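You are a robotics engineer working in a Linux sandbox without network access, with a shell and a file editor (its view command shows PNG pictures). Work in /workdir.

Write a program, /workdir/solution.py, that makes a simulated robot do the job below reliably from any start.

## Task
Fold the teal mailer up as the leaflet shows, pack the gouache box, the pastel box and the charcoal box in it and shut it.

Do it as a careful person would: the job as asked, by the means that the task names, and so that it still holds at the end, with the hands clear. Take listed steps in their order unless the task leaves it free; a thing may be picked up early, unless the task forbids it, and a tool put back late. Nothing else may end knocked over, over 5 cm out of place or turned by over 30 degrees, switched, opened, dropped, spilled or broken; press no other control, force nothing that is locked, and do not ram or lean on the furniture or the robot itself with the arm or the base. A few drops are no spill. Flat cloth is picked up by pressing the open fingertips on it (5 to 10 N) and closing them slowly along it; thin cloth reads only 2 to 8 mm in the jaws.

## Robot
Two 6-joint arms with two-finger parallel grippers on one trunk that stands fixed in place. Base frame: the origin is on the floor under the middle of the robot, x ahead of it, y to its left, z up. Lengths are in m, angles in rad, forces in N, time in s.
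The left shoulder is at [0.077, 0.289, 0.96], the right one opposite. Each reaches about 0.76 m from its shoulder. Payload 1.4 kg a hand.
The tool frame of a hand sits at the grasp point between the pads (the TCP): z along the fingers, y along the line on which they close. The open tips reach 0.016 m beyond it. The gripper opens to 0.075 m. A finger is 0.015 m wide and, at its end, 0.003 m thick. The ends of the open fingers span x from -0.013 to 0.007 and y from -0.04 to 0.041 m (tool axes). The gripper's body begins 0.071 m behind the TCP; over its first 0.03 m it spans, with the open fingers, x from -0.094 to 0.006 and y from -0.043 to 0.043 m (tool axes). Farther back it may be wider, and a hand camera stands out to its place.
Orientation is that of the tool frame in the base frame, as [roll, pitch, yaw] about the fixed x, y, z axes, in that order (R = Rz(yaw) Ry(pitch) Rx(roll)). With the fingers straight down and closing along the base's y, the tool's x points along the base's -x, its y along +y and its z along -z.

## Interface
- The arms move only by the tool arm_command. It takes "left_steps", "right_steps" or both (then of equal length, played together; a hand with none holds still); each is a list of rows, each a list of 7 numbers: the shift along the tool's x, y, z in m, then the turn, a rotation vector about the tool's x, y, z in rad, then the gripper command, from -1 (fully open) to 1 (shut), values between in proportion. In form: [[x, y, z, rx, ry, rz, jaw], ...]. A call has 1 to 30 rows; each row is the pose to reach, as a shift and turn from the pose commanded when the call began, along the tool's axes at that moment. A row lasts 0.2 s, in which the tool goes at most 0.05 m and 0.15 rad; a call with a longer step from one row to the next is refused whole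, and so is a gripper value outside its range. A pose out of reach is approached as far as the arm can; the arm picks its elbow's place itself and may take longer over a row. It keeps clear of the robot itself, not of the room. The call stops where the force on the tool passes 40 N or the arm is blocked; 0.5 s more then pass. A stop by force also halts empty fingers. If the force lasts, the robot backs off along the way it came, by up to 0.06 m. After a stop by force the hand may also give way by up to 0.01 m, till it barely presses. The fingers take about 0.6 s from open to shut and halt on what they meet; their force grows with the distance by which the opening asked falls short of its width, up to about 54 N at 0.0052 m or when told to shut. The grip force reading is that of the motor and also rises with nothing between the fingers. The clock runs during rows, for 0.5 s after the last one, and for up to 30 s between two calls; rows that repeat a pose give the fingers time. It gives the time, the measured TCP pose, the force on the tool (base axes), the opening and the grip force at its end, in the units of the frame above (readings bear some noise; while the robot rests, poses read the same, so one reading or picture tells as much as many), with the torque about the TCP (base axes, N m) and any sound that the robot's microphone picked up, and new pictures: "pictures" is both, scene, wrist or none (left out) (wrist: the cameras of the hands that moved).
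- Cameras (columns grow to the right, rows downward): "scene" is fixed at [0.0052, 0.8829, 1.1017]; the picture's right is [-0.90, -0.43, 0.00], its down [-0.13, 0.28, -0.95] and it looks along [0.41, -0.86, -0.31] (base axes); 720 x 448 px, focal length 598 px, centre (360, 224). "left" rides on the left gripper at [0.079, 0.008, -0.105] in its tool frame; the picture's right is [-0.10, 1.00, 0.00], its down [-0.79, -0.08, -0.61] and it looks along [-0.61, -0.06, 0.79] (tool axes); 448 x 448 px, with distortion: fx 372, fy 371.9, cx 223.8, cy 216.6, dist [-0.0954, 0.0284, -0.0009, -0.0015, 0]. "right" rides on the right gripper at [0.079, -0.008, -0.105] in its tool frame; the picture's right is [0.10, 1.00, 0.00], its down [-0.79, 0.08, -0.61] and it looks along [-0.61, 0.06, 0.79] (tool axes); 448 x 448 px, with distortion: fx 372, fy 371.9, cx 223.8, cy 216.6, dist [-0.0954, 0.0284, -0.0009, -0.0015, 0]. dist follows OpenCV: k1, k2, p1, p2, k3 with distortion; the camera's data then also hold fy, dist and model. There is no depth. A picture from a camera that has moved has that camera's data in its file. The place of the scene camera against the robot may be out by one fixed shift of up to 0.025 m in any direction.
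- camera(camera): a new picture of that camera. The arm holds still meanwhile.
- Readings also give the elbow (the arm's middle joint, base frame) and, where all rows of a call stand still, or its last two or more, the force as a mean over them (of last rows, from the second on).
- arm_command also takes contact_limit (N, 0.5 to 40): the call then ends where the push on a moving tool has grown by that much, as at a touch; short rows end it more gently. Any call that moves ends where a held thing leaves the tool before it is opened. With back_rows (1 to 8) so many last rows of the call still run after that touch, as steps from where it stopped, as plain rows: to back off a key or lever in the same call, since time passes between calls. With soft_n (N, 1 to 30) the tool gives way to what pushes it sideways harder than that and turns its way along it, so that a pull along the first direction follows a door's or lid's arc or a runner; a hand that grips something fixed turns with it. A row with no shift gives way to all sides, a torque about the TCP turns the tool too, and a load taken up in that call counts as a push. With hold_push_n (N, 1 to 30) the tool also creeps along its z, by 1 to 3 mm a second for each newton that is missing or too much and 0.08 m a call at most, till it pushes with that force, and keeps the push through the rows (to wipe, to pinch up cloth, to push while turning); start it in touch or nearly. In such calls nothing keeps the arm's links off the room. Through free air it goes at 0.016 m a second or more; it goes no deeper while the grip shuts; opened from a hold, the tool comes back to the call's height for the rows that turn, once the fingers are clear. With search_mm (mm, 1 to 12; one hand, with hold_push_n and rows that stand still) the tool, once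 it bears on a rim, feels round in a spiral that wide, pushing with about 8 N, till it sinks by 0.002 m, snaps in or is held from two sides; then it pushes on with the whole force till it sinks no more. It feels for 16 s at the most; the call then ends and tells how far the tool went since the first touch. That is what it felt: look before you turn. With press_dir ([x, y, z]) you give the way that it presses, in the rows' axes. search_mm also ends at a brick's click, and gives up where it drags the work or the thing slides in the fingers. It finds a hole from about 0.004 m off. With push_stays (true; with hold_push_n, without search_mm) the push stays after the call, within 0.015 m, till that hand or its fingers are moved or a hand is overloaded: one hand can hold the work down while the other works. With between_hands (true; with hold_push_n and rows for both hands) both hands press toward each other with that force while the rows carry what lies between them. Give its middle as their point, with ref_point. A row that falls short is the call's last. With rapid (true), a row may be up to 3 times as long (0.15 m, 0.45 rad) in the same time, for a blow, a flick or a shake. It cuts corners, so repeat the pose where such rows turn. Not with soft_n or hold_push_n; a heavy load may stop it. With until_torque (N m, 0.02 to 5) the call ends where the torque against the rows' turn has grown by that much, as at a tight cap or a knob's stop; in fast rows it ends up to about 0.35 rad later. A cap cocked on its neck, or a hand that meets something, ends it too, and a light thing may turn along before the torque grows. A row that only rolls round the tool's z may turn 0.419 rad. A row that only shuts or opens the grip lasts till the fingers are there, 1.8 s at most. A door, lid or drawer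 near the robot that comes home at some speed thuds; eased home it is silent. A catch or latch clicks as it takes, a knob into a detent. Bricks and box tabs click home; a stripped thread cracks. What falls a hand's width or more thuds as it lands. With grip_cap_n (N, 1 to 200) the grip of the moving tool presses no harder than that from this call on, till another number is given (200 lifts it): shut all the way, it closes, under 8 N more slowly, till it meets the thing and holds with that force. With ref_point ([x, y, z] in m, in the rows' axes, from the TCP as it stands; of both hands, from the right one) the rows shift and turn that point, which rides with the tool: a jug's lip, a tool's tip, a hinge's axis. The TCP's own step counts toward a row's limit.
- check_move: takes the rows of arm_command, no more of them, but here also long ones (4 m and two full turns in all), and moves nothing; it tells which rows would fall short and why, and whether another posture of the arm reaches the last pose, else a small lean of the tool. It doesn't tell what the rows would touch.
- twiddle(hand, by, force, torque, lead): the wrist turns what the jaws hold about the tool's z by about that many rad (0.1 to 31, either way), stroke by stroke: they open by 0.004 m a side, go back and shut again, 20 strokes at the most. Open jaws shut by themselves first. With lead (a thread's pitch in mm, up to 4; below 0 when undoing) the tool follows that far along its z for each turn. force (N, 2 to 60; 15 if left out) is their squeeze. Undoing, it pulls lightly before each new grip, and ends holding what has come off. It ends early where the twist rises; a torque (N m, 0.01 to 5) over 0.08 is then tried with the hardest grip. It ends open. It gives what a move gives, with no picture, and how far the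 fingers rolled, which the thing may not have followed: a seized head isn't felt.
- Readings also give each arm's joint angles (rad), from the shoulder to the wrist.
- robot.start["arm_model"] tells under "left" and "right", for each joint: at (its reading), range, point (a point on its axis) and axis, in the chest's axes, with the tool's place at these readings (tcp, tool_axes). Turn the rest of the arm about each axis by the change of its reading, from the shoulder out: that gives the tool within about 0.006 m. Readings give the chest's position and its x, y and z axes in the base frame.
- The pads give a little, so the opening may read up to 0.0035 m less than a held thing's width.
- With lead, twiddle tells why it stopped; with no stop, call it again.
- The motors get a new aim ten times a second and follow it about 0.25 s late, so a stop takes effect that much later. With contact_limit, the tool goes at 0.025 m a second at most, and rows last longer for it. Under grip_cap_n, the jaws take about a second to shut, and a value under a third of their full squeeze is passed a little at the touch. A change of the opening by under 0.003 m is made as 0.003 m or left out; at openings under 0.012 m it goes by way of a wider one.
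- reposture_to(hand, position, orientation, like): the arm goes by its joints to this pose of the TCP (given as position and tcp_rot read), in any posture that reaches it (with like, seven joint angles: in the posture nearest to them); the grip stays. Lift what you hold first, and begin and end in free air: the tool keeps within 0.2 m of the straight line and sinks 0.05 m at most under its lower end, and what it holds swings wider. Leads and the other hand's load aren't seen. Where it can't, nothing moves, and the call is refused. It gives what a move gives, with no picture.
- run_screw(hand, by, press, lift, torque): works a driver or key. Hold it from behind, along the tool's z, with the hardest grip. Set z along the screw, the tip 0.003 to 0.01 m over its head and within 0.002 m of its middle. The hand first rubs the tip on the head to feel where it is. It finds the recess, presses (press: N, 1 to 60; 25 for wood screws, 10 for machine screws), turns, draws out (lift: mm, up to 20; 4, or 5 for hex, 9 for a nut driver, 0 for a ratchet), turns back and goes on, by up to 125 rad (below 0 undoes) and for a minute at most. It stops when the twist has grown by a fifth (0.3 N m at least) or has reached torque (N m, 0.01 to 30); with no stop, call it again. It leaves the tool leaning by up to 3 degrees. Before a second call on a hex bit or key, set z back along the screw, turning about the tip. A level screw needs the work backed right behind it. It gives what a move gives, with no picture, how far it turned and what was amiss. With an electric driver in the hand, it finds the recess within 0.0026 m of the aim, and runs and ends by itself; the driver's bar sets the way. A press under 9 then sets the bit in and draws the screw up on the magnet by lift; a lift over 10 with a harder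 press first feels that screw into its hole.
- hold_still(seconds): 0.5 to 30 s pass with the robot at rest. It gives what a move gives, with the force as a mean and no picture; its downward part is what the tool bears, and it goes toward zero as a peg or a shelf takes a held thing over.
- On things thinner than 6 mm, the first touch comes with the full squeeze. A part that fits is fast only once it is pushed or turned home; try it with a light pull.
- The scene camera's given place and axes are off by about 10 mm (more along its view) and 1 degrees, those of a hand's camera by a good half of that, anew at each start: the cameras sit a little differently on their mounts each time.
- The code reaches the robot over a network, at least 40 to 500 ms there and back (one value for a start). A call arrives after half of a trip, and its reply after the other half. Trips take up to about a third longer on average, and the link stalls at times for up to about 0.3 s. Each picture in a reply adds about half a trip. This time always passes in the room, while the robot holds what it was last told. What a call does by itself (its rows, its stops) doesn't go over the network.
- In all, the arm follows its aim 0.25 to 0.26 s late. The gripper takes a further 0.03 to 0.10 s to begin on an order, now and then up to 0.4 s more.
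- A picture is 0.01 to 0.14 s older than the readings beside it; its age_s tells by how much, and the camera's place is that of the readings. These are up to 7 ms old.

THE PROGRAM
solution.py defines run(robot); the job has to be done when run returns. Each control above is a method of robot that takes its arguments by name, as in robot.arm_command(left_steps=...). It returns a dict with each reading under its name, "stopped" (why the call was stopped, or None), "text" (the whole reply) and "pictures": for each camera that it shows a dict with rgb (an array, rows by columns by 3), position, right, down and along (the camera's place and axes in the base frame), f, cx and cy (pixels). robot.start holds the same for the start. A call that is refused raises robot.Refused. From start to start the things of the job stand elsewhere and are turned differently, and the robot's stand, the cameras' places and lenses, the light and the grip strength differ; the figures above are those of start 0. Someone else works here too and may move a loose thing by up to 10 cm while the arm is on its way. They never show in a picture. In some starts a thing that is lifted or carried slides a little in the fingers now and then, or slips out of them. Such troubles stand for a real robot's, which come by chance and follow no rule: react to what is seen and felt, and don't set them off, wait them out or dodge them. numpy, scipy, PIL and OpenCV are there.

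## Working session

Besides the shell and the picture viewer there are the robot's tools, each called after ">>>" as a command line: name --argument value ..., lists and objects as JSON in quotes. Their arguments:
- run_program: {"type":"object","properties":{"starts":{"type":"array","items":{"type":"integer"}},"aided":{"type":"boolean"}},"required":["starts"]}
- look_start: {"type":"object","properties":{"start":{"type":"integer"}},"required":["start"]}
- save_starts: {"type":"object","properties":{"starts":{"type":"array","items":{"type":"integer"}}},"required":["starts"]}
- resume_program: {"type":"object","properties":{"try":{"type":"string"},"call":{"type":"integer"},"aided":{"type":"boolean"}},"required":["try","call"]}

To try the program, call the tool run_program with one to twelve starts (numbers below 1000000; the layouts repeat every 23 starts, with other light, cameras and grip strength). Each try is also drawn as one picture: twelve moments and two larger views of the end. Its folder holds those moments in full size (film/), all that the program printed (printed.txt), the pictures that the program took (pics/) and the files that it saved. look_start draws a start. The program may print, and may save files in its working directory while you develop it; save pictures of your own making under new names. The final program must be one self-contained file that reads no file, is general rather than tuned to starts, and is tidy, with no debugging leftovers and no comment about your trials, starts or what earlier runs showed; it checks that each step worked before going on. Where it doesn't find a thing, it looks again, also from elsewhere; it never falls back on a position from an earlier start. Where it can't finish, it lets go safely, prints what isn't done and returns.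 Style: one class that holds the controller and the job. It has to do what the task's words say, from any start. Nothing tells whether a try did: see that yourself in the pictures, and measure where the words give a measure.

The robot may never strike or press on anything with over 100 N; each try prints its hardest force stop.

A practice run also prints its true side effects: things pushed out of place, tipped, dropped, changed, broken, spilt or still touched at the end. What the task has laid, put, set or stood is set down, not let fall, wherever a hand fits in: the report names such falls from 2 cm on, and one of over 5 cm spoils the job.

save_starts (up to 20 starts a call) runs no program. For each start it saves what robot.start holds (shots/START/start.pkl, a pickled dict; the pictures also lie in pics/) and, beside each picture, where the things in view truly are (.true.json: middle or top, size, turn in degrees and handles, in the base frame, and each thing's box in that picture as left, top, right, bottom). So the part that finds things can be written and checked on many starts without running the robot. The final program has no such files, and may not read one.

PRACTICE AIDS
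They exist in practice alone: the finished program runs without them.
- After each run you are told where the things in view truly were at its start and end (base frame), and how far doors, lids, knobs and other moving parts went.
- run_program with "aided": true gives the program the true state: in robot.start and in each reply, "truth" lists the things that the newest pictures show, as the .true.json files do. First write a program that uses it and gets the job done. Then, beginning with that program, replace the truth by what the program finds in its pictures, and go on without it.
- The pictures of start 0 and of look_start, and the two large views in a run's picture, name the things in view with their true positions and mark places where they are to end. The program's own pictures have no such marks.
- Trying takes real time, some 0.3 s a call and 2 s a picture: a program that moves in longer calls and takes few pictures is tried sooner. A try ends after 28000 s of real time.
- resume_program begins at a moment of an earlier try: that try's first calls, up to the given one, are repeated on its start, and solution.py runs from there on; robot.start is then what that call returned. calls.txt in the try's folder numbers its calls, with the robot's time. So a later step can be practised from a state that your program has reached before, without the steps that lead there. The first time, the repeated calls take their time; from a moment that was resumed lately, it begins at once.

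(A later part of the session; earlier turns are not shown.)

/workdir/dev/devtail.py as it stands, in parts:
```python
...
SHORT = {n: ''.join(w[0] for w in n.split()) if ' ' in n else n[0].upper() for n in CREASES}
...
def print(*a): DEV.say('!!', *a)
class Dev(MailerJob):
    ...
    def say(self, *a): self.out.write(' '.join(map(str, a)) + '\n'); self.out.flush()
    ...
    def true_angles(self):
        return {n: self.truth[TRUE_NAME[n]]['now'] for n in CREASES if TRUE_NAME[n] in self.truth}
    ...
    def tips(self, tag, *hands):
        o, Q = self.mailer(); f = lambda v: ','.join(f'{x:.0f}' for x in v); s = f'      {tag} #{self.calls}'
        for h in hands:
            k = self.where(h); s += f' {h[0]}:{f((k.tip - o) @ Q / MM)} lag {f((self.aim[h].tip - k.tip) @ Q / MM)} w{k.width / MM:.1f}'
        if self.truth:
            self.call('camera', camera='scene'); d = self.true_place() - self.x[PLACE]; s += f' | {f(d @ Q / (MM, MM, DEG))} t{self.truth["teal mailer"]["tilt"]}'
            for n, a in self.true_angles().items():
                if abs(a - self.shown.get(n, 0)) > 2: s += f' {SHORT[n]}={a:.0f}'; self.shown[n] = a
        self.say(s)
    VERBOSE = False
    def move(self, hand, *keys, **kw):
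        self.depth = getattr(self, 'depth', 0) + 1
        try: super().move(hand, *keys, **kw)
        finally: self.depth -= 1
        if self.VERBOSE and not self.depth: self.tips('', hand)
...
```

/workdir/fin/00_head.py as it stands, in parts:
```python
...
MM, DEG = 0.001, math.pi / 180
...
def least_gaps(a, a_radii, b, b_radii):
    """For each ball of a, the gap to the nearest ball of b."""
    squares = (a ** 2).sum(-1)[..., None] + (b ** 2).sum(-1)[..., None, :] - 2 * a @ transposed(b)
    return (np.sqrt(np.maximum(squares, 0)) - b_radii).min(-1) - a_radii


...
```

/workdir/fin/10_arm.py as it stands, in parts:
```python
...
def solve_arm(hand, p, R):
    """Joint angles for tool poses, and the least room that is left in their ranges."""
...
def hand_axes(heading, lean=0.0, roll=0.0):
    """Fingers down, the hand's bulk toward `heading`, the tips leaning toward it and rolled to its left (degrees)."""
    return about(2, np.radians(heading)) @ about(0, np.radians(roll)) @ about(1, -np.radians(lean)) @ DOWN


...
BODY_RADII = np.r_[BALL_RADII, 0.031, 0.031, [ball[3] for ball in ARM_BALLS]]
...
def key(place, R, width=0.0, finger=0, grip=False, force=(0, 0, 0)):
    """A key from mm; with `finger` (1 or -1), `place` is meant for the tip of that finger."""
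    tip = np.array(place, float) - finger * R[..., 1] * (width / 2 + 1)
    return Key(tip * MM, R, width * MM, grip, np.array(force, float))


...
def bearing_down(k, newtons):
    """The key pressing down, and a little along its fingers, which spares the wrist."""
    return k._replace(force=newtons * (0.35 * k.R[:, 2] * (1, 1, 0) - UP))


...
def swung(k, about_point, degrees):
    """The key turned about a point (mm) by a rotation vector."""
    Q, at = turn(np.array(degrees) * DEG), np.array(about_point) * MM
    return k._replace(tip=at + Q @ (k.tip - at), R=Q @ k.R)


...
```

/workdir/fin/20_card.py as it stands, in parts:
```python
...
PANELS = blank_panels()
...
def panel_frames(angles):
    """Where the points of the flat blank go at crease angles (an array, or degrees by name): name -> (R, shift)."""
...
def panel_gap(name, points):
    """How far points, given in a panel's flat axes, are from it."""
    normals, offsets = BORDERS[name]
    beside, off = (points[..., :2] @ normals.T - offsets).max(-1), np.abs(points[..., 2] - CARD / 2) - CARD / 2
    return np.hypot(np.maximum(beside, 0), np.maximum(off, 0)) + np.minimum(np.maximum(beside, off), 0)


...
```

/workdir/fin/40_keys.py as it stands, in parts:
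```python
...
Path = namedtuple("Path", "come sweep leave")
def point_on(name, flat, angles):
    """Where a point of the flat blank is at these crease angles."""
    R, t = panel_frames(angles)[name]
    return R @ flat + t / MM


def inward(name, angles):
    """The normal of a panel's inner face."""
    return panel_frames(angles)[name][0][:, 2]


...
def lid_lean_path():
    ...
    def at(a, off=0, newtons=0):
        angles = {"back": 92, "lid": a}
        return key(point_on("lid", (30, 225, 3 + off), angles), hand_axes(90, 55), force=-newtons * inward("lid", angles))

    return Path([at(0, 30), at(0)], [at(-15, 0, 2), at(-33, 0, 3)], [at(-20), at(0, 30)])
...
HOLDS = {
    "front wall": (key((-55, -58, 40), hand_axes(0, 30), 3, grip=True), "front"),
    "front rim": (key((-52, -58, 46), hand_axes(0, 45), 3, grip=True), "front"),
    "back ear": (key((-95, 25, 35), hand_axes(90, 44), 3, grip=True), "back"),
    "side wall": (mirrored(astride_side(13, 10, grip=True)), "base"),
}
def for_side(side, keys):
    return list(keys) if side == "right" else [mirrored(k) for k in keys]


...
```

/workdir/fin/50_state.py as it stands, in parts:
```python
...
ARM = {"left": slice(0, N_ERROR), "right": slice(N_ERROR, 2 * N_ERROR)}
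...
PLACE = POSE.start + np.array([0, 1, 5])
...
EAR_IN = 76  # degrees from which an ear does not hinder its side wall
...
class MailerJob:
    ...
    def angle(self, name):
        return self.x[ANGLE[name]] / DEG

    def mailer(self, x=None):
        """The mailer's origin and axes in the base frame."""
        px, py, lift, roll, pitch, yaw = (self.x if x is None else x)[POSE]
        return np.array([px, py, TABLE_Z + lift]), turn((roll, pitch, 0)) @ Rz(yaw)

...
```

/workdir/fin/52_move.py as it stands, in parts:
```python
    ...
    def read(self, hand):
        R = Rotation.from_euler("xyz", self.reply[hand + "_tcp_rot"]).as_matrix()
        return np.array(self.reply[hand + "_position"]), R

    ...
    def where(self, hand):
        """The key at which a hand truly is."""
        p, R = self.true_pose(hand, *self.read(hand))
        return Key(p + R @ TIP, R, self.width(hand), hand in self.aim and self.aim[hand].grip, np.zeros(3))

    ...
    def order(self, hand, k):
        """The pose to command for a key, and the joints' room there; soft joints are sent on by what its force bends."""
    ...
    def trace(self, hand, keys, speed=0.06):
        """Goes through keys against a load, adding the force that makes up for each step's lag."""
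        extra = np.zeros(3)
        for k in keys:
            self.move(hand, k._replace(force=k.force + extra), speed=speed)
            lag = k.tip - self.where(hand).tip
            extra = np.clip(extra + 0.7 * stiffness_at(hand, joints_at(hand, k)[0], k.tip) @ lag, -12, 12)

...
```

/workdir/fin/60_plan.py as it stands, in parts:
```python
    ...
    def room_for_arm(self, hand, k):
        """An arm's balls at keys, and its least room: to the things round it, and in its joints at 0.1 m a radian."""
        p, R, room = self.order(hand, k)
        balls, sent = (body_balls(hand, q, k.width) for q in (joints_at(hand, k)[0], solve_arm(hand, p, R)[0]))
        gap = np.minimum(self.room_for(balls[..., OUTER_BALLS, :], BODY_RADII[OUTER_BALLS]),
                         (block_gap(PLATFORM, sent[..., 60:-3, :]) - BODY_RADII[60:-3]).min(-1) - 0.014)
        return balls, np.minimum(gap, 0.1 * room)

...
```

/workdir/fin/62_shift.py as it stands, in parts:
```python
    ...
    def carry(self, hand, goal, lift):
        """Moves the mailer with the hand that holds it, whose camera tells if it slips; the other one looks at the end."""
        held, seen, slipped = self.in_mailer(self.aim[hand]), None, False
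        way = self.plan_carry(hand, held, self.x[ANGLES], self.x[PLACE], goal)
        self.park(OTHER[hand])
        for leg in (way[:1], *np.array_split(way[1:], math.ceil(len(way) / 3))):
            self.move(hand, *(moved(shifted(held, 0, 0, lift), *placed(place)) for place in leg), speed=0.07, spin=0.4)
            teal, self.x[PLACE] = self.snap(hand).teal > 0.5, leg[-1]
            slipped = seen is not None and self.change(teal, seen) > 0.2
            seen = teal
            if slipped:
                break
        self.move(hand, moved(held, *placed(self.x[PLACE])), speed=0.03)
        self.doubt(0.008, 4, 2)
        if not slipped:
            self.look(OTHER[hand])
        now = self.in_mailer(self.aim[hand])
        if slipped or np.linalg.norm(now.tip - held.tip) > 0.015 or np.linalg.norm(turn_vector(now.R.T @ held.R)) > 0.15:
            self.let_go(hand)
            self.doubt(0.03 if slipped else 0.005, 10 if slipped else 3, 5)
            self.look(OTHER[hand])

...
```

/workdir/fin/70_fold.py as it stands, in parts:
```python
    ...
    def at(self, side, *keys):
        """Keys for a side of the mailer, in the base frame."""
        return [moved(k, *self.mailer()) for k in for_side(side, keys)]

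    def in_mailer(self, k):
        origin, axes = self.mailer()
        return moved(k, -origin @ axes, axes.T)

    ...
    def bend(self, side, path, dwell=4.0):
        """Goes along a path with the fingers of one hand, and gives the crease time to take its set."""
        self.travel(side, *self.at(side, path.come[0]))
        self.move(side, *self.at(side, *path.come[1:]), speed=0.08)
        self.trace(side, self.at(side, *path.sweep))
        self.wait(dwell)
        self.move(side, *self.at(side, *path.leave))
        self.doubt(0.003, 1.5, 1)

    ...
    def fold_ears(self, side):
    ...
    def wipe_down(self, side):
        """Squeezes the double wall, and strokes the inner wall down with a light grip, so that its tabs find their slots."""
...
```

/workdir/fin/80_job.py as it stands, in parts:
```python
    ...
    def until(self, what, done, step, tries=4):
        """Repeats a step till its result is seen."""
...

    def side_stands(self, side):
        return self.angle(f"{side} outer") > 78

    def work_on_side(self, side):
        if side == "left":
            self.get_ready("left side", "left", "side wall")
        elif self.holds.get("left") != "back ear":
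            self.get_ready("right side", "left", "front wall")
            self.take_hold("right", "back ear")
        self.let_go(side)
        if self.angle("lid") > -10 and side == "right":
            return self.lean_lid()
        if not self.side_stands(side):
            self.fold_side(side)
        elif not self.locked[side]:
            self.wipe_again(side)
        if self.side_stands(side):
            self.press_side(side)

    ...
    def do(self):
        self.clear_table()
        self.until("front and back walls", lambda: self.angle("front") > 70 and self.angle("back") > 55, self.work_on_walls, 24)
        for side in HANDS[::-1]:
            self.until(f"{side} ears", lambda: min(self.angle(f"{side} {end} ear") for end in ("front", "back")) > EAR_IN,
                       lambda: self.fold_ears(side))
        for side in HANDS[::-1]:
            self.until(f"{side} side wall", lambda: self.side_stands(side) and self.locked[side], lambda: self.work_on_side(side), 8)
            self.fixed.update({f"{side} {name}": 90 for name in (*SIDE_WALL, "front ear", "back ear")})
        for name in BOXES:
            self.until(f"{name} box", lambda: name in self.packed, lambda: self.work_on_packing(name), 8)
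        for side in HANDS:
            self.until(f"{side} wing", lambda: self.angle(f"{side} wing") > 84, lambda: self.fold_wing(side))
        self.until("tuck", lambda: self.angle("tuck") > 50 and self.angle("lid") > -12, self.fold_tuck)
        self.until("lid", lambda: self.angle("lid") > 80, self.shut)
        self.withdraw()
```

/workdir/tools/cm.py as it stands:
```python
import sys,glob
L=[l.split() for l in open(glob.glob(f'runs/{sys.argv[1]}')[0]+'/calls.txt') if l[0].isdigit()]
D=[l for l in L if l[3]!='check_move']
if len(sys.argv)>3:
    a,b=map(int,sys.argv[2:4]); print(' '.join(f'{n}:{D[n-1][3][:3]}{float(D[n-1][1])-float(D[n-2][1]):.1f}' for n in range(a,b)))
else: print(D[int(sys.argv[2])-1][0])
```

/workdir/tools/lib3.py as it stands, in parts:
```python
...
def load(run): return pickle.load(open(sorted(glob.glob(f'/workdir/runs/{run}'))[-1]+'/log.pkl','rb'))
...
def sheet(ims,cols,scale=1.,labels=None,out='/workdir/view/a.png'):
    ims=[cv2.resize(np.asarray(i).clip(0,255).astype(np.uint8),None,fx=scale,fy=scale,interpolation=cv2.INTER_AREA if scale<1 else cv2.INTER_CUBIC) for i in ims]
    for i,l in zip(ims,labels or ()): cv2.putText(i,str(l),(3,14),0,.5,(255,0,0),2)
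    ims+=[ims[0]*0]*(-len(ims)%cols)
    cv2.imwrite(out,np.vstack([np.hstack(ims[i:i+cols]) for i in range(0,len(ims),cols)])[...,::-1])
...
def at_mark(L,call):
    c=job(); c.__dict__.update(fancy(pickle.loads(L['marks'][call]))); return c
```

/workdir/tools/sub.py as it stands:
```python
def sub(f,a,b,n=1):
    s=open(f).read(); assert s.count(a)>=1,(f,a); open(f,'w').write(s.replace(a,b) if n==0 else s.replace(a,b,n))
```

```bash
cd /workdir && sed -i 's/self.snap(hand).teal > 0.5/self.snap(hand).teal > 0.3/' fin/62_shift.py && sed -n '/look 13 r2/,$p' runs/067_start17/log.txt | grep -v "^#" | cut -c1-140 | sed -n 4,22p; grep -B8 "lean_lid" runs/067_start17/log.txt | grep "^#" | head -1; ./go 067_start15 397 False "c.VERBOSE = True; c.fold_side('right')"
```

```text
  carry right 12
   look 14 l2 m0.64 c0.97 @405,52,-97 err 0,-1,-0 B=75(78)
  take_hold right back ear
!! right side wall: the left hand has no hold on the back ear
   look 15 r2 m0.56 c0.96 @414,46,-100 err -1,-1,1 B=79
  take_hold left front wall
   glance #77 n88 m0.57 c0.96
  take_hold right back ear
!! right side wall: the left hand has no hold on the back ear
   look 16 r2 m0.58 c0.94 @415,45,-100 err -1,-2,0 B=73
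  take_hold left front wall
   glance #80 n93 m0.48 c0.96
  take_hold right back ear
!! right side wall: the left hand has no hold on the back ear
   look 17 r2 m0.60 c0.94 @420,44,-102 err -1,-0,0 B=71
  take_hold left front wall
   glance #83 n90 m0.52 c0.96
  take_hold right back ear
!! right side wall: the left hand has no hold on the back ear
#277
696
```

>>> resume_program --try "067_start15" --call 696 --aided true

```text
start 15: the program ran to its end; ended at 880 s after 98 calls; force stops 1, the hardest at 40 N; side effects: gift box left back ear is still touched; picture: runs/069_start15/film.png
truly, at the start (base frame, m): teal mailer middle [0.327, 0.127, 0.741], turned -24.0 degrees; gouache box middle [0.72, -0.096, 0.748], turned 29.0 degrees; teal mailer inside top [0.328, 0.13, 0.743], turned -24.0 degrees; pastel box middle [0.565, -0.22, 0.748], turned -52.0 degrees; charcoal box middle [0.579, -0.085, 0.748], turned 129.0 degrees; teal mailer front wall middle [0.29, 0.042, 0.741], turned to 0.0 degrees (shut 90.0, open 0.0); teal mailer back wall middle [0.364, 0.212, 0.741], turned to -0.0 degrees (shut 90.0, open 0.0); teal mailer left outer wall middle [0.206, 0.18, 0.741], turned to -0.0 degrees (shut 90.0, open 0.0); teal mailer right outer wall middle [0.448, 0.074, 0.741], turned to -0.0 degrees (shut 90.0, open 0.0); teal mailer left front ear middle [0.179, 0.092, 0.741], turned to -0.0 degrees (shut 90.0, open 0.0); teal mailer right front ear middle [0.401, -0.005, 0.741], turned to -0.0 degrees (shut 90.0, open 0.0); teal mailer left back ear middle [0.252, 0.259, 0.741], turned to 0.0 degrees (shut 90.0, open 0.0); teal mailer right back ear middle [0.474, 0.162, 0.741], turned to 0.0 degrees (shut 90.0, open 0.0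); teal mailer left wall top middle [0.172, 0.195, 0.741], turned to 0.0 degrees (shut 90.0, open 0.0); teal mailer right wall top middle [0.481, 0.059, 0.741], turned to 0.0 degrees (shut 90.0, open 0.0); teal mailer lid middle [0.4, 0.295, 0.741], turned to -0.0 degrees (shut 90.0, open 0.0)
truly, at the end (base frame, m): teal mailer middle [0.441, -0.001, 0.742], turned -108.0 degrees; gouache box middle [0.67, -0.217, 0.748], turned 28.0 degrees; teal mailer inside top [0.445, -0.002, 0.743], turned -108.0 degrees; pastel box middle [0.623, -0.317, 0.748], turned -49.0 degrees; charcoal box middle [0.616, -0.321, 0.765], turned 131.0 degrees; teal mailer left back ear middle [0.5, 0.08, 0.773], turned to 91.1 degrees (shut 90.0, open 0.0); teal mailer left front ear middle [0.439, 0.102, 0.774], turned to 84.6 degrees (shut 90.0, open 0.0); teal mailer left outer wall middle [0.482, 0.125, 0.742], turned to 0.5 degrees (shut 90.0, open 0.0); teal mailer right inner wall middle [0.408, -0.104, 0.812], turned to 68.6 degrees (shut 90.0, open 0.0); teal mailer right wall top middle [0.398, -0.134, 0.797], turned to 40.0 degrees (shut 90.0, open 0.0); teal mailer left wall top middle [0.493, 0.16, 0.742], turned to 0.1 degrees (shut 90.0, open 0.0); teal mailer left lid wing middle [0.542, 0.085, 0.865], turned to 0.1 degrees (shut 90.0, open 0.0); teal mailer right front ear middle [0.38, -0.081, 0.774], turned to 89.8 degrees (shut 90.0, open 0.0); teal mailer back wall middle [0.496, -0.018, 0.775], turned to 92.0 degrees (shut 90.0, open 0.0); teal mailer right outer wall middle [0.405, -0.114, 0.768], turned to 51.3 degrees (shut 90.0, open 0.0); teal mailer right lid wing middle [0.473, -0.129, 0.865], turned to 0.5 degrees (shut 90.0, open 0.0)
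truly, parts that move: teal mailer front wall turns from 90 (shut) to 0 (open) degrees: 0 at the start, 0 to 148.1 on the way, 88.8 at the end; teal mailer back wall turns from 90 (shut) to 0 (open) degrees: -0 at the start, -0.6 to 140.3 on the way, 92 at the end; teal mailer left outer wall turns from 90 (shut) to 0 (open) degrees: -0 at the start, -0.1 to 5 on the way, 0.5 at the end; teal mailer right outer wall turns from 90 (shut) to 0 (open) degrees: -0 at the start, -0 to 90.4 on the way, 51.3 at the end; teal mailer left front ear turns from 90 (shut) to 0 (open) degrees: -0 at the start, -27.8 to 147 on the way, 84.6 at the end; teal mailer right front ear turns from 90 (shut) to 0 (open) degrees: -0 at the start, -27.8 to 161.2 on the way, 89.8 at the end; teal mailer left back ear turns from 90 (shut) to 0 (open) degrees: 0 at the start, -8.7 to 147.4 on the way, 91.1 at the end; teal mailer right back ear turns from 90 (shut) to 0 (open) degrees: 0 at the start, -8.7 to 142.6 on the way, 88.2 at the end
```

```bash
cd /workdir && cut -c7-170 runs/069*/log.txt
```

```text
_side right
 #400 r:261,-4,16 lag 2,-1,0 w0.0 | 0,1,-0 t0
 #402 r:262,-4,7 lag 1,-1,-1 w0.0 | 0,1,-0 t0
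 #404 l:-99,24,35 lag 2,-1,-2 w2.1 | -0,2,1 t5 lo=5
 #406 r:214,-5,13 lag -1,-0,2 w0.0 | -1,3,1 t5
 #408 l:-92,18,28 lag -1,4,4 w2.3 | -1,2,1 t0 lo=1 ro=3 rt=10 ri=10
 #410 r:207,-5,40 lag -1,-0,5 w0.0 | -2,3,1 t0 ro=10 rt=15 ri=14
 #412 r:193,-6,60 lag -1,1,0 w25.1 | -2,3,1 t0 ro=22 rt=27
 #414 r:169,-5,73 lag 2,0,-4 w35.0 | -2,3,1 t0 ro=33 rt=43 rbe=86
 #416 r:137,-3,79 lag 3,-2,-3 w35.0 | -2,3,1 t0 ro=61 rt=32 ri=6
 #418 r:108,-6,78 lag 3,1,-2 w35.0 | -2,3,1 t0 ro=82 rt=29 rbe=89
 #420 r:99,-7,72 lag -1,2,1 w35.0 | -2,3,1 t0 ro=90 ri=4
 #422 r:97,-6,64 lag -2,1,1 w40.3 | -2,3,1 t0 rt=55 ri=8
 #424 r:94,-4,59 lag -1,-1,-1 w40.3 | -2,3,1 t0 rt=68 ri=28
 #426 r:90,-0,55 lag 2,-5,-6 w43.2 | -2,3,1 t0 rt=70 ri=40
 #428 r:84,3,41 lag 5,-8,-3 w43.2 | -2,3,1 t0 ri=63
 #430 r:87,2,31 lag 5,-7,-2 w36.1 | -2,3,1 t0 ri=80
 #432 r:81,-4,23 lag 3,-1,-1 w33.4 | -2,3,1 t0 ri=83
 #434 r:80,-5,14 lag 3,-0,-1 w37.3 | -2,3,1 t0
 #436 r:91,-4,12 lag 2,-1,3 w15.9 | -2,3,1 t0 ri=104 rfe=91
 #438 r:94,-5,12 lag 1,-0,3 w8.5 | -2,3,1 t0 ri=111
 #440 r:94,-6,11 lag 1,1,-4 w9.2 | -2,3,1 t0
 #442 r:90,-5,13 lag 3,-0,-3 w16.1 | -2,3,1 t0 rt=66 ri=107
 #444 r:91,-5,20 lag 2,0,5 w16.3 | -2,3,1 t0
 #446 r:94,-6,21 lag 1,1,4 w9.0 | -2,3,-0 t0 ri=115
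 #448 r:95,-5,15 lag -0,-0,-8 w9.2 | -2,3,1 t0
 #450 r:91,-6,12 lag 2,1,-2 w16.1 | -2,3,-0 t0 rt=63 ri=110
 #452 r:94,-7,100 lag 1,2,-0 w30.1 | -2,3,-0 t0 ro=51 rt=40 ri=69
 #454 l:-95,22,29 lag 1,0,3 w2.1 | -2,3,-0 t0
k 0 r3 m0.44 c0.95 @431,-7,-109 err -1,-0,-0 lbe=91(86) ri=69(64)
89 B=92 L=-15 T=12 lo=0 lt=0 li=-0 lfe=85 lbe=91 lw=0 ro=51 rt=40 ri=69 rfe=90 rbe=88 rw=0
462 robot time 877.1 real 80 done: ['left ears']
```

```bash
cd /workdir && cat > /tmp/e1.py <<'EOF'
exec(open('tools/sub.py').read())
sub('fin/70_fold.py', '''        self.trace(side, self.at(side, *path.sweep))
        self.wipe_down(side)
        self.move(holder, *self.at(side, held), speed=0.05)
''', '''        self.trace(side, self.at(side, *path.sweep[:-7]))
        eased, = for_side(side, [self.in_mailer(self.where(holder))])
        if side == "right":  # pressed down, the back wall leans in far enough to catch the top of the side wall
            eased = swung(eased, PANELS["back"][1] / MM, (-5, 0, 0))
        self.move(holder, *self.at(side, eased), speed=0.05)
        self.trace(side, self.at(side, *path.sweep[-7:]))
        self.wipe_down(side)
''')
sub('dev/devtail.py', '''s += f' {SHORT[n]}={a:.0f}'; self.shown[n] = a
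        self.say(s)''', '''s += f' {SHORT[n]}={a:.0f}'; self.shown[n] = a
            s += ' [{front:.1f} {back:.1f}]'.format(**self.true_angles())
        self.say(s)''')
EOF
python3 /tmp/e1.py; grep -n "def swung" -A8 fin/*.py | cut -d- -f3-; grep -n "def bearing_down" -A5 fin/*.py | cut -d- -f3-; ./go 067_start15 397 False "c.VERBOSE = True; c.fold_side('right'); c.press_side('right')"
```

```text
fin/10_arm.py:157:def swung(k, about_point, degrees):
    """The key turned about a point (mm) by a rotation vector."""
    Q, at = turn(np.array(degrees) * DEG), np.array(about_point) * MM
    return k._replace(tip=at + Q @ (k.tip - at), R=Q @ k.R)


def mirrored(k):
    flip = np.array([-1.0, 1, 1])
    return k._replace(tip=flip * k.tip, R=flip[:, None] * k.R * (1, -1, 1), force=flip * k.force)
fin/10_arm.py:144:def bearing_down(k, newtons):
    """The key pressing down, and a little along its fingers, which spares the wrist."""
    return k._replace(force=newtons * (0.35 * k.R[:, 2] * (1, 1, 0) - UP))


def opened(k, width):
696
```

>>> resume_program --try "067_start15" --call 696 --aided true

```text
start 15: the program ran to its end; ended at 885 s after 107 calls; force stops 0; side effects: gift box left back ear is still touched; picture: runs/070_start15/film.png
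truly, at the start (base frame, m): teal mailer middle [0.327, 0.127, 0.741], turned -24.0 degrees; gouache box middle [0.72, -0.096, 0.748], turned 29.0 degrees; teal mailer inside top [0.328, 0.13, 0.743], turned -24.0 degrees; pastel box middle [0.565, -0.22, 0.748], turned -52.0 degrees; charcoal box middle [0.579, -0.085, 0.748], turned 129.0 degrees; teal mailer front wall middle [0.29, 0.042, 0.741], turned to 0.0 degrees (shut 90.0, open 0.0); teal mailer back wall middle [0.364, 0.212, 0.741], turned to -0.0 degrees (shut 90.0, open 0.0); teal mailer left outer wall middle [0.206, 0.18, 0.741], turned to -0.0 degrees (shut 90.0, open 0.0); teal mailer right outer wall middle [0.448, 0.074, 0.741], turned to -0.0 degrees (shut 90.0, open 0.0); teal mailer left front ear middle [0.179, 0.092, 0.741], turned to -0.0 degrees (shut 90.0, open 0.0); teal mailer right front ear middle [0.401, -0.005, 0.741], turned to -0.0 degrees (shut 90.0, open 0.0); teal mailer left back ear middle [0.252, 0.259, 0.741], turned to 0.0 degrees (shut 90.0, open 0.0); teal mailer right back ear middle [0.474, 0.162, 0.741], turned to 0.0 degrees (shut 90.0, open 0.0); teal mailer left wall top middle [0.172, 0.195, 0.741], turned to 0.0 degrees (shut 90.0, open 0.0); teal mailer right wall top middle [0.481, 0.059, 0.741], turned to 0.0 degrees (shut 90.0, open 0.0); teal mailer lid middle [0.4, 0.295, 0.741], turned to -0.0 degrees (shut 90.0, open 0.0)
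truly, at the end (base frame, m): teal mailer middle [0.44, -0.002, 0.743], turned -107.0 degrees; gouache box middle [0.67, -0.217, 0.748], turned 28.0 degrees; teal mailer inside top [0.443, -0.003, 0.744], turned -107.0 degrees; teal mailer left back ear middle [0.501, 0.079, 0.776], turned to 89.2 degrees (shut 90.0, open 0.0); teal mailer left front ear middle [0.436, 0.101, 0.777], turned to 84.4 degrees (shut 90.0, open 0.0); teal mailer left outer wall middle [0.477, 0.125, 0.743], turned to 0.3 degrees (shut 90.0, open 0.0); teal mailer left wall top middle [0.488, 0.16, 0.743], turned to 0.1 degrees (shut 90.0, open 0.0); teal mailer left lid wing middle [0.552, 0.081, 0.863], turned to 0.1 degrees (shut 90.0, open 0.0); teal mailer back wall middle [0.499, -0.02, 0.775], turned to 87.0 degrees (shut 90.0, open 0.0); teal mailer left inner wall middle [0.498, 0.195, 0.744], turned to -0.0 degrees (shut 90.0, open 0.0); teal mailer front wall middle [0.383, 0.015, 0.778], turned to 88.1 degrees (shut 90.0, open 0.0); teal mailer lid middle [0.52, -0.026, 0.862], turned to -15.4 degrees (shut 90.0, open 0.0); teal mailer right wall top middle [0.414, -0.094, 0.81], turned to 94.7 degrees (shut 90.0, open 0.0); teal mailer right lid wing middle [0.487, -0.133, 0.863], turned to 0.5 degrees (shut 90.0, open 0.0); teal mailer right front ear middle [0.381, -0.084, 0.777], turned to 89.5 degrees (shut 90.0, open 0.0); teal mailer right outer wall middle [0.412, -0.097, 0.777], turned to 89.6 degrees (shut 90.0, open 0.0)
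truly, parts that move: teal mailer front wall turns from 90 (shut) to 0 (open) degrees: 0 at the start, 0 to 89 on the way, 88.1 at the end; teal mailer back wall turns from 90 (shut) to 0 (open) degrees: -0 at the start, -0 to 92.3 on the way, 87 at the end; teal mailer left outer wall turns from 90 (shut) to 0 (open) degrees: -0 at the start, -0 to 5 on the way, 0.3 at the end; teal mailer right outer wall turns from 90 (shut) to 0 (open) degrees: -0 at the start, -0 to 90.5 on the way, 89.6 at the end; teal mailer left front ear turns from 90 (shut) to 0 (open) degrees: -0 at the start, -0 to 84.7 on the way, 84.4 at the end; teal mailer right front ear turns from 90 (shut) to 0 (open) degrees: -0 at the start, -0 to 93.8 on the way, 89.5 at the end; teal mailer left back ear turns from 90 (shut) to 0 (open) degrees: 0 at the start, 0 to 91 on the way, 89.2 at the end; teal mailer right back ear turns from 90 (shut) to 0 (open) degrees: 0 at the start, 0 to 91.2 on the way, 89.5 at the end
```

```bash
cd /workdir && cut -c7-170 runs/070*/log.txt | sed -n '11,$p'
```

```text
 #418 r:108,-5,77 lag 3,0,-1 w35.0 | -2,4,1 t0 ro=84 rt=25 [88.9 91.2]
 #420 r:100,-7,71 lag -2,2,2 w35.0 | -2,4,1 t0 ro=90 rt=30 [88.9 91.2]
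 #422 l:-97,26,38 lag 5,-3,-6 w2.1 | -2,2,2 t0 B=86 [88.9 85.6]
 #424 r:95,-7,65 lag 0,2,0 w40.3 | -4,2,2 t0 rt=54 ri=9 rbe=91 [88.9 85.6]
 #426 r:94,-6,57 lag -1,1,1 w40.3 | -4,2,2 t0 rt=87 [88.9 85.6]
 #428 r:90,-2,53 lag 1,-3,-4 w43.5 | -4,2,2 t0 rt=98 ri=12 [88.9 85.6]
 #430 r:82,1,44 lag 7,-6,-6 w43.2 | -3,2,2 t0 ri=26 [88.9 85.6]
 #432 r:86,0,32 lag 5,-5,-3 w36.1 | -2,2,2 t0 [88.9 85.6]
 #434 r:80,-3,24 lag 4,-2,-2 w35.4 | -2,2,2 t0 [88.9 85.6]
 #436 r:80,-4,15 lag 3,-1,-2 w35.4 | -2,2,1 t0 [88.9 85.6]
p 438 row 2 (right hand): the held thing left the tool
rd click, click 439
p 439 row 1 (right hand): the held thing left the tool
 #440 r:92,-5,16 lag 1,-0,-1 w16.3 | -6,0,1 t1 rt=80 [87.6 86.8]
 #442 r:92,-4,16 lag 3,-1,-1 w8.5 | -5,1,1 t1 [87.7 86.8]
 #444 r:92,-5,13 lag 2,-0,-6 w9.2 | -5,1,1 t0 [87.7 85.6]
 #446 r:94,-6,7 lag -1,1,3 w16.1 | -4,1,1 t2 [87.7 87.2]
 #448 r:94,-5,96 lag 0,0,4 w30.1 | -4,1,1 t2 [87.8 87.2]
k 0 r2 m0.42 c0.96 @432,-5,-108 err 1,-1,-0 tilt2 rt=82(88) ri=97(88) rfe=90
s_side right
 #457 r:83,-5,74 lag -3,1,1 w0.0 | -1,-0,0 t2 [87.9 87.2]
 #459 r:88,-9,62 lag -6,5,8 w0.0 | -0,-1,0 t0 rt=95 ri=86 [87.9 87.2]
 #461 r:83,-5,96 lag -1,1,4 w0.0 | 4,-1,0 t1 [87.9 87.2]
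k 1 r2 m0.51 c0.96 @432,-7,-108 err 1,1,-0 tilt1 rt=95(90) ri=85(90)
88 B=87 L=-15 T=12 lo=0 lt=0 li=-0 lfe=84 lbe=89 lw=0 ro=90 rt=95 ri=85 rfe=90 rbe=90 rw=0
467 robot time 883.3 real 85 done: ['left ears']
```

```bash
cd /workdir && sed -i 's|PANELS\["back"\]\[1\] / MM, (-5, 0, 0))|PANELS["back"][1] / MM, (-3, 0, 0))|' fin/70_fold.py; grep -n "^#" runs/067_start17/log.txt | sed -n 9,16p | tr '\n' ' '; grep -n "lean_lid" runs/067_start17/log.txt | head -2; python3 tools/cm.py 067_start17 305 330
```

```text
32:#175 35:#183 40:#234 47:#277 52:#314 59:#344 62:#355 66:#365 55:  lean_lid 
60:  lean_lid 
305:arm1.4 306:arm1.3 307:arm1.5 308:hol4.7 309:arm2.7 310:arm2.4 311:cam0.2 312:arm3.7 313:cam0.2 314:cam2.6 315:arm2.3 316:arm1.7 317:arm1.2 318:arm1.5 319:arm2.2 320:arm1.9 321:arm1.5 322:arm1.5 323:arm4.0 324:arm1.1 325:arm1.3 326:arm1.5 327:arm1.7 328:hol3.7 329:arm1.7
```

```bash
cd /workdir && ./go 067_start17 314 False "c.VERBOSE = True; c.work_on_side('right')"
```

```text
550
```

>>> resume_program --try "067_start17" --call 550 --aided true

```text
start 17: the program ran to its end; ended at 702 s after 66 calls; force stops 0; side effects: gift box left back ear is still touched; gift box left dust is still touched; picture: runs/071_start17/film.png
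truly, at the start (base frame, m): teal mailer middle [0.431, -0.035, 0.742], turned -56.0 degrees; gouache box middle [0.548, -0.27, 0.751], turned 109.0 degrees; teal mailer inside top [0.434, -0.032, 0.743], turned -56.0 degrees; pastel box middle [0.363, -0.328, 0.748], turned 59.0 degrees; charcoal box middle [0.461, -0.34, 0.748], turned -101.0 degrees; teal mailer left front ear middle [0.287, 0.015, 0.741], turned to 0.0 degrees (shut 90.0, open 0.0); teal mailer left outer wall middle [0.357, 0.075, 0.742], turned to -0.0 degrees (shut 90.0, open 0.0); teal mailer left wall top middle [0.337, 0.106, 0.742], turned to -0.0 degrees (shut 90.0, open 0.0); teal mailer left inner wall middle [0.316, 0.136, 0.742], turned to -0.0 degrees (shut 90.0, open 0.0); teal mailer front wall middle [0.354, -0.086, 0.741], turned to 0.0 degrees (shut 90.0, open 0.0); teal mailer left back ear middle [0.439, 0.117, 0.742], turned to 0.0 degrees (shut 90.0, open 0.0); teal mailer right front ear middle [0.423, -0.186, 0.741], turned to -0.0 degrees (shut 90.0, open 0.0); teal mailer back wall middle [0.508, 0.017, 0.742], turned to -0.0 degrees (shut 90.0, open 0.0); teal mailer right inner wall middle [0.545, -0.205, 0.741], turned to -0.0 degrees (shut 90.0, open 0.0); teal mailer right wall top middle [0.525, -0.175, 0.742], turned to -0.0 degrees (shut 90.0, open 0.0); teal mailer right outer wall middle [0.504, -0.144, 0.742], turned to 0.0 degrees (shut 90.0, open 0.0)
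truly, at the end (base frame, m): teal mailer middle [0.505, 0.077, 0.742], turned -73.0 degrees; gouache box middle [0.531, -0.375, 0.748], turned -102.0 degrees; teal mailer inside top [0.509, 0.078, 0.743], turned -73.0 degrees; pastel box middle [0.367, -0.435, 0.748], turned 19.0 degrees; charcoal box middle [0.461, -0.34, 0.748], turned -101.0 degrees; teal mailer left back ear middle [0.508, 0.189, 0.773], turned to 63.2 degrees (shut 90.0, open 0.0); teal mailer left outer wall middle [0.468, 0.204, 0.742], turned to 0.2 degrees (shut 90.0, open 0.0); teal mailer left front ear middle [0.446, 0.159, 0.774], turned to 90.0 degrees (shut 90.0, open 0.0); teal mailer left wall top middle [0.457, 0.239, 0.742], turned to -0.1 degrees (shut 90.0, open 0.0); teal mailer left lid wing middle [0.525, 0.2, 0.866], turned to -2.1 degrees (shut 90.0, open 0.0); teal mailer left inner wall middle [0.447, 0.274, 0.742], turned to -0.1 degrees (shut 90.0, open 0.0); teal mailer back wall middle [0.561, 0.094, 0.775], turned to 91.2 degrees (shut 90.0, open 0.0); teal mailer right inner wall middle [0.564, -0.119, 0.742], turned to -0.1 degrees (shut 90.0, open 0.0); teal mailer front wall middle [0.448, 0.06, 0.775], turned to 88.9 degrees (shut 90.0, open 0.0); teal mailer lid middle [0.556, 0.093, 0.866], turned to 3.3 degrees (shut 90.0, open 0.0); teal mailer right wall top middle [0.554, -0.085, 0.742], turned to -0.2 degrees (shut 90.0, open 0.0)
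truly, parts that move: teal mailer left front ear turns from 90 (shut) to 0 (open) degrees: 0 at the start, -28.1 to 155.2 on the way, 90 at the end; teal mailer left outer wall turns from 90 (shut) to 0 (open) degrees: -0 at the start, -0.2 to 0.5 on the way, 0.2 at the end; teal mailer left wall top turns from 90 (shut) to 0 (open) degrees: -0 at the start, -0.2 to -0 on the way, -0.1 at the end; teal mailer left inner wall turns from 90 (shut) to 0 (open) degrees: -0 at the start, -0.1 to -0 on the way, -0.1 at the end; teal mailer front wall turns from 90 (shut) to 0 (open) degrees: 0 at the start, -0.1 to 148.5 on the way, 88.9 at the end; teal mailer left back ear turns from 90 (shut) to 0 (open) degrees: 0 at the start, -8.4 to 147.3 on the way, 63.2 at the end; teal mailer right front ear turns from 90 (shut) to 0 (open) degrees: -0 at the start, -28.1 to 152.1 on the way, 88.2 at the end; teal mailer back wall turns from 90 (shut) to 0 (open) degrees: -0 at the start, -0.1 to 140.1 on the way, 91.2 at the end
```

```bash
cd /workdir && cut -c3-170 runs/071*/log.txt; cat > /tmp/e3.py <<'EOF'
import sys,glob; sys.path.insert(0,'tools'); from lib3 import *
fs=sorted(glob.glob('runs/071_start17/pics/*scene.png'))
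fs=fs[-7:-2]; sheet([cv2.imread(f)[40:330,180:470,::-1] for f in fs],5,1,labels=[f[-13:-10] for f in fs])
EOF
python3 /tmp/e3.py
```

```text
take_hold left front wall
take_hold right back ear
     #317 l:-96,45,46 lag -1,1,-2 w39.7 | 0,-1,0 t0 B=57 [90.2 57.3]
     #319 l:-96,46,46 lag 1,-1,1 w2.2 | -0,0,-1 t0 lbe=90 [90.2 57.7]
     #321 l:-95,24,34 lag 0,-1,-1 w2.2 | -0,0,-1 t0 B=90 [90.2 89.5]
     #323 l:-96,21,31 lag 1,1,2 w2.2 | -0,0,-1 t0 [90.1 90.2]
     #325 r:60,-63,36 lag -3,1,2 w34.4 | -0,0,-1 t0 [89.1 90.3]
     #327 r:58,-61,100 lag -1,-0,5 w34.4 | -0,0,-1 t0 [89.1 90.3]
lean_lid 
     #331 r:29,49,168 lag 1,2,-0 w0.0 | 2,4,1 t0 L=2 T=11 [89.1 90.4]
 JUMP teal mailer 333 [ 24. -15.   0.]
     #333 r:32,85,168 lag -2,-7,-2 w0.0 | 13,30,15 t0 lbe=74 [88.9 90.7]
 JUMP teal mailer 335 [24. -8.  0.]
     #335 r:34,108,151 lag -4,-2,3 w0.0 | 16,56,28 t0 lbe=62 [88.9 90.9]
     #338 r:28,22,162 lag 2,-1,4 w0.0 | 16,56,28 t0 [88.9 90.9]
 look 0 r8 m0.54 c0.94 @506,79,-73 err 0,0,-0 lbe=63(86) BAD
D F=89 B=91 L=3 T=10 lo=0 lt=-0 li=-0 lfe=90 lbe=63 lw=-2 ro=0 rt=-0 ri=-0 rfe=88 rbe=87 rw=0
lls 357 robot time 700.3 real 89 done: ['left ears']
```

View /workdir/view/a.png

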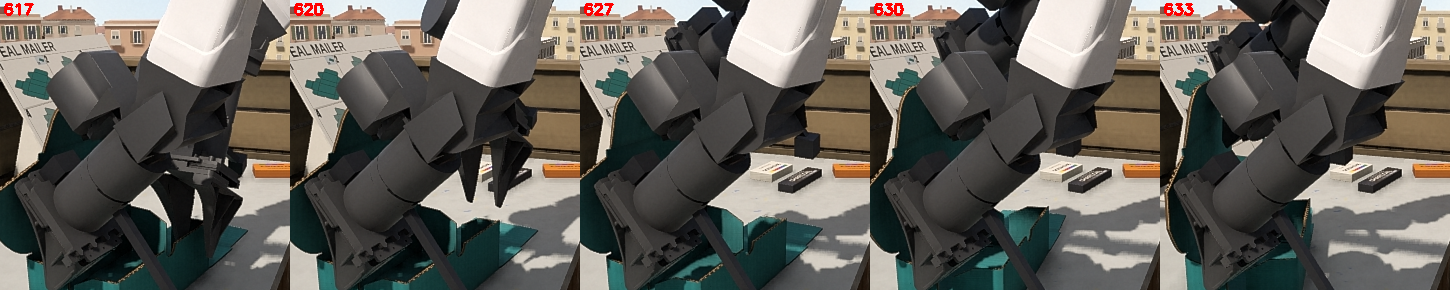

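```bash
cd /workdir && awk 'NR>550 && NR<585 {printf "%s ", substr($4,1,3)}' runs/071_start17/calls.txt; cat > /tmp/e3.py <<'EOF'
import sys,glob,pickle; sys.path.insert(0,'tools'); from lib3 import *
for s,m in ((17,314),(15,369),(9,None),(2,438)):
    L=pickle.load(open(f'runs/067_start{s}/log.pkl','rb')); m=m or min(k for k in L['marks'] if k>300); c=at_mark(L,m)
    k,=c.at('right',bearing_down(swung(HOLDS['back ear'][0],PANELS['back'][1]/MM,(4,0,0)),15))
    out=[]
    for f in (0,.5,1):
        p,R,room=c.order('left',k._replace(force=k.force*f)); out.append((round(float(room),2),solve_arm('left',p,R)[0].round(2)))
    print(s,(c.x[PLACE]/(MM,MM,DEG)).round(),out[0],out[2], (c.x[ARM['left']][:8]*1000).round())
EOF
python3 /tmp/e3.py; grep -n "^STAGES" -B3 -A22 fin/40_keys.py | cut -c1-175
```

```text
che arm che arm che arm cam che arm cam che arm cam che arm cam che arm cam che arm cam che arm che arm che arm cam che arm cam che arm 17 [ 457.  105. -101.] (0.84, array([-0.25,  0.55,  0.64, -1.99,  0.04,  0.06])) (0.81, array([-0.25,  0.62,  0.68, -1.85,  0.04,  0.06])) [  3.  -6.   0. -42.   9. -13.   0.   1.]
15 [424.  54. -95.] (0.68, array([-0.48,  0.45,  0.8 , -2.12,  0.32,  0.25])) (0.64, array([-0.47,  0.52,  0.84, -1.95,  0.29,  0.25])) [ -3. -12.  15.  49. -38.  28.   0.   1.]
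9 [ 457.   84. -103.] (0.81, array([-0.3 ,  0.52,  0.67, -2.07,  0.07,  0.09])) (0.77, array([-0.3 ,  0.6 ,  0.71, -1.9 ,  0.06,  0.09])) [  1.   2.  -4.  34. -18. -39.   0.   1.]
2 [ 442.   38. -107.] (0.93, array([-0.43,  0.59,  0.56, -1.97,  0.18,  0.12])) (0.89, array([-0.43,  0.66,  0.6 , -1.82,  0.16,  0.13])) [ 11.  -6.  -1. -22. -94. -31.   0.   1.]
224-    }
225-
226-
227:STAGES = stages()
228-
229-
```

```bash
cd /workdir && sed -n '/^def stages/,/^STAGES/p' fin/40_keys.py | cut -c1-150; cat > /tmp/e3.py <<'EOF'
import sys,glob,pickle; sys.path.insert(0,'tools'); from lib3 import *
L=pickle.load(open(f'runs/067_start17/log.pkl','rb')); c=at_mark(L,314)
for place in ((457,105,-101),(429,-9,-109),(424,114,-91),(370,-50,-94)):
  c.x[PLACE]=np.array(place)*(MM,MM,DEG); s=''
  hb=c.room_for_arm('left',c.at('right',HOLDS['back ear'][0])[0])[0]
  for u,v,h,lean,roll in ((30,225,90,55,0),(0,280,90,55,0),(0,280,90,40,0),(0,280,90,40,25),(-10,280,110,45,20),(0,265,90,45,20)):
    r=[];g=[]
    for a,off in ((0,30),(0,0),(-33,0)):
        A={"back":92,"lid":a,"tuck":8}; k,=c.at('right',key(point_on("tuck" if v>241 else "lid",(u,v,3+off),A),hand_axes(h,lean,roll)))
        b,room=c.room_for_arm('right',k); r.append(room); g.append(least_gaps(b,BODY_RADII,hb,BODY_RADII).min())
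        if not off:
            o,Q=c.mailer(); cg=min((panel_gap(n,((b[20:]-o)@Q-t)@R)-BODY_RADII[20:]).min() for n,(R,t) in panel_frames(A).items())
    s+=f' | {min(r)/MM:.0f} {min(g)/MM:.0f} {cg/MM:.0f}'
  print(place,s)
EOF
python3 /tmp/e3.py
```

```text
def stages():
    def keys(*paths):
        return [k for path in paths for k in path.come[:2] + path.sweep[::-2] + path.leave[-1:]]

    def held(side, hold, work):
        k = HOLDS[hold][0]
        return [{OTHER[side]: for_side(side, [bearing_down(k, 15)]), side: for_side(side, work)},
                {OTHER[side]: for_side(side, [opened(shifted(k, 0, 0, 60), 40)])}]

    def pinches(name):
        return [crease_pinch(name, 3, roll, 68, newtons=24) for roll in (-3, 32)] + [crease_pinch(name, 40, -3, 75)]

    front, back, side = front_wall_path(), back_wall_path(), side_path()
    facing, ears = (0.44, 0.06, -90 * DEG), keys(back_ear_path(78), front_ear_path())
    sides = keys(side) + [astride_side(100, 30), on_side(70, 18)]
    return {
        "walls": Stage((0.385, 0.05, 5 * DEG), {}, [
            {"right": pinches("front")}, {"left": pinches("tuck")}, {"left": [base_hold(3, 20)], "right": keys(front)},
            {"right": front.sweep[-1:], "left": keys(back) + back.come[2:]}, *held("right", "front wall", [])]),
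        "right ears": Stage(facing, WALLS_UP, held("right", "front wall", ears)),
        "left ears": Stage(facing, WALLS_UP, held("left", "front wall", ears) + held("right", "back ear", [])),
        "right side": Stage(facing, EARS_IN, held("right", "back ear", sides + keys(lid_lean_path()))),
        "left side": Stage(facing, {**TRAY, "left outer": 0, "left top": 0, "left inner": 0}, held("left", "side wall", sides)),
        "packing": Stage(facing, TRAY, [{"right": [in_tray(7, 60), in_tray(110, 60)]}]),
        "left wing": Stage(facing, TRAY, held("left", "front rim", keys(wing_path(-21)))),
        "right wing": Stage(facing, TRAY, held("right", "front rim", keys(wing_path(-21)))),
        "tuck": Stage(facing, TRAY, held("right", "front rim", [k for part in tuck_path(-21, 14) for k in part[::2]])),
        "shutting": Stage((0.415, 0.02, -100 * DEG), READY, [{"right": keys(shutting_path(0, 64))}]),
    }


STAGES = stages()
(457, 105, -101)  | 25 47 12 | -25 26 19 | -72 49 31 | 6 62 7 | 6 58 6 | 12 52 7
(429, -9, -109)  | 67 40 12 | 62 21 11 | 15 29 8 | 92 55 7 | 92 51 6 | 99 45 7
(424, 114, -91)  | 45 37 12 | -6 18 13 | -58 26 30 | 12 51 7 | 10 48 6 | 22 42 7
(370, -50, -94)  | 63 13 12 | 79 7 11 | 77 10 8 | 97 30 7 | 97 27 6 | 93 21 7
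```

```bash
cd /workdir && cat > /tmp/e1.py <<'EOF'
exec(open('tools/sub.py').read())
sub('fin/40_keys.py', '''        angles = {"back": 92, "lid": a}
        return key(point_on("lid", (30, 225, 3 + off), angles), hand_axes(90, 55), force=-newtons * inward("lid", angles))
    return Path([at(0, 30), at(0)], [at(-15, 0, 2), at(-33, 0, 3)], [at(-20), at(0, 30)])''', '''        angles = {"back": 91, "lid": a, "tuck": 8}
        return key(point_on("tuck", (-15, 268, 3 + off), angles), hand_axes(90, 45, 28), force=-newtons * inward("lid", angles))
    return Path([at(0, 40), at(0)], [at(-15, 0, 1.5), at(-33, 0, 2)], [at(-20), at(0, 40)])''')
sub('fin/80_job.py', '''    def work_on_side(self, side):
        if side == "left":''', '''    def work_on_side(self, side):
        for ears in {side, "left"} if self.angle(f"{side} outer") < 25 else ():
            if not self.ears_in(ears, 6):
                return self.fold_ears(ears)
        if side == "left":''')
sub('fin/80_job.py', '''            self.until(f"{side} ears", lambda: min(self.angle(f"{side} {end} ear") for end in ("front", "back")) > EAR_IN,
                       lambda: self.fold_ears(side))''', '''            self.until(f"{side} ears", lambda: self.ears_in(side), lambda: self.fold_ears(side))''')
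sub('fin/80_job.py', '''    def side_stands(self''', '''    def ears_in(self, side, slack=0):
        return min(self.angle(f"{side} {end} ear") for end in ("front", "back")) > EAR_IN - slack

    def side_stands(self''')
EOF
python3 /tmp/e1.py; sed -n '/fold_side left/,$p' runs/067_start5/log.txt | grep -v "^#" | cut -c1-130 | sed -n '12,60p' | grep -v "take_hold\|glance"; grep -h -B3 "limit at 40" runs/067_start{15,20}/log.txt | cut -c1-100 | grep -v "^!!"
```

```text
  fold_side left
   stop 548 row 3 (left hand): the force on the tool passed its limit at 40 N (the readings are from a
!! left side wall: the left hand was stopped: stopped in row 3 (left hand): the force on the tool passed its limit at 40 N (the re
   look 30 r2 m0.66 c0.95 @432,-3,-82 err -1,1,1 rt=89 ri=90
  fold_side left
   stop 585 row 2 (left hand): the held thing left the tool
   heard click, click 589
   look 31 l2 m0.75 c0.96 @433,-3,-82 err -0,0,-0 lo=90 lt=80(88) li=99(88) lfe=90 lbe=90
  press_side left
   look 32 l2 m0.68 c0.96 @434,-3,-82 err 0,0,-0 lt=94(90) li=86(90)
   look 33 r2 m0.70 c0.95 @434,-2,-82 err 1,1,0 li=86(90)
   gouache #101 s0.34 
   gouache #102 s0.33 
   gouache #103 s0.32 
  survey 
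  move_box gouache 45
   gouache #111 s0.73 err -5,4,-0
   gouache #112 s0.85 err -3,6,-1
  move_box gouache
   gouache #113 s0.85 err -4,3,-1
   pastel #115 s0.76 err -3,4,1
  move_box pastel 45
   pastel #116 s0.69 err -3,2,-0
   pastel #117 s0.86 err -2,4,0
  move_box pastel
   pastel #118 s0.84 err -2,4,0
   charcoal #120 s0.75 err -2,0,-1
  move_box charcoal 0 45
   charcoal #121 s0.64 err -6,-1,1
   charcoal #122 s0.75 err -3,2,0
  move_box charcoal 0
   charcoal #123 s0.75 err -4,3,0
  fold_wing left
   look 34 l2 m0.69 c0.77 @434,-2,-82 err 0,1,0 B=89 li=86(90) lw=94
  fold_wing right
   look 35 r2 m0.61 c0.77 @436,-1,-82 err 0,1,-0 li=86(90) rw=92
  fold_tuck 
   look 36 r5 m0.58 c0.70 @435,-0,-82 err -0,3,-0 L=0 T=61
   look 1 l1 m0.62 c0.98 @381,73,-25 err -0,-0,-0
#153
  push left 0
   stop 156 row 2 (left hand): the force on the tool passed its limit at 40 N (the readings are from
--
   pastel #40 s0.88 err -2,0,1
#127
  push left 0
   stop 132 row 7 (left hand): the force on the tool passed its limit at 40 N (the readings are fromTraceback (most recent call last):
  File "/tmp/e1.py", line 2, in <module>
    sub('fin/40_keys.py', '''        angles = {"back": 92, "lid": a}
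    ~~~^^^^^^^^^^^^^^^^^^^^^^^^^^^^^^^^^^^^^^^^^^^^^^^^^^^^^^^^^^^^^
            return key(point_on("lid", (30, 225, 3 + off), angles), hand_axes(90, 55), force=-newtons * inward("lid", angles))
            ^^^^^^^^^^^^^^^^^^^^^^^^^^^^^^^^^^^^^^^^^^^^^^^^^^^^^^^^^^^^^^^^^^^^^^^^^^^^^^^^^^^^^^^^^^^^^^^^^^^^^^^^^^^^^^^^^^
        return Path([at(0, 30), at(0)], [at(-15, 0, 2), at(-33, 0, 3)], [at(-20), at(0, 30)])''', '''        angles = {"back": 91, "lid": a, "tuck": 8}
        ^^^^^^^^^^^^^^^^^^^^^^^^^^^^^^^^^^^^^^^^^^^^^^^^^^^^^^^^^^^^^^^^^^^^^^^^^^^^^^^^^^^^^^^^^^^^^^^^^^^^^^^^^^^^^^^^^^^^^^^^^^^^^^^^^^^^^^^^^^^^^^^
            return key(point_on("tuck", (-15, 268, 3 + off), angles), hand_axes(90, 45, 28), force=-newtons * inward("lid", angles))
            ^^^^^^^^^^^^^^^^^^^^^^^^^^^^^^^^^^^^^^^^^^^^^^^^^^^^^^^^^^^^^^^^^^^^^^^^^^^^^^^^^^^^^^^^^^^^^^^^^^^^^^^^^^^^^^^^^^^^^^^^
        return Path([at(0, 40), at(0)], [at(-15, 0, 1.5), at(-33, 0, 2)], [at(-20), at(0, 40)])''')
        ^^^^^^^^^^^^^^^^^^^^^^^^^^^^^^^^^^^^^^^^^^^^^^^^^^^^^^^^^^^^^^^^^^^^^^^^^^^^^^^^^^^^^^^^^^^
  File "<string>", line 2, in sub
AssertionError: ('fin/40_keys.py', '        angles = {"back": 92, "lid": a}\n        return key(point_on("lid", (30, 225, 3 + off), angles), hand_axes(90, 55), force=-newtons * inward("lid", angles))\n    return Path([at(0, 30), at(0)], [at(-15, 0, 2), at(-33, 0, 3)], [at(-20), at(0, 30)])')
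```

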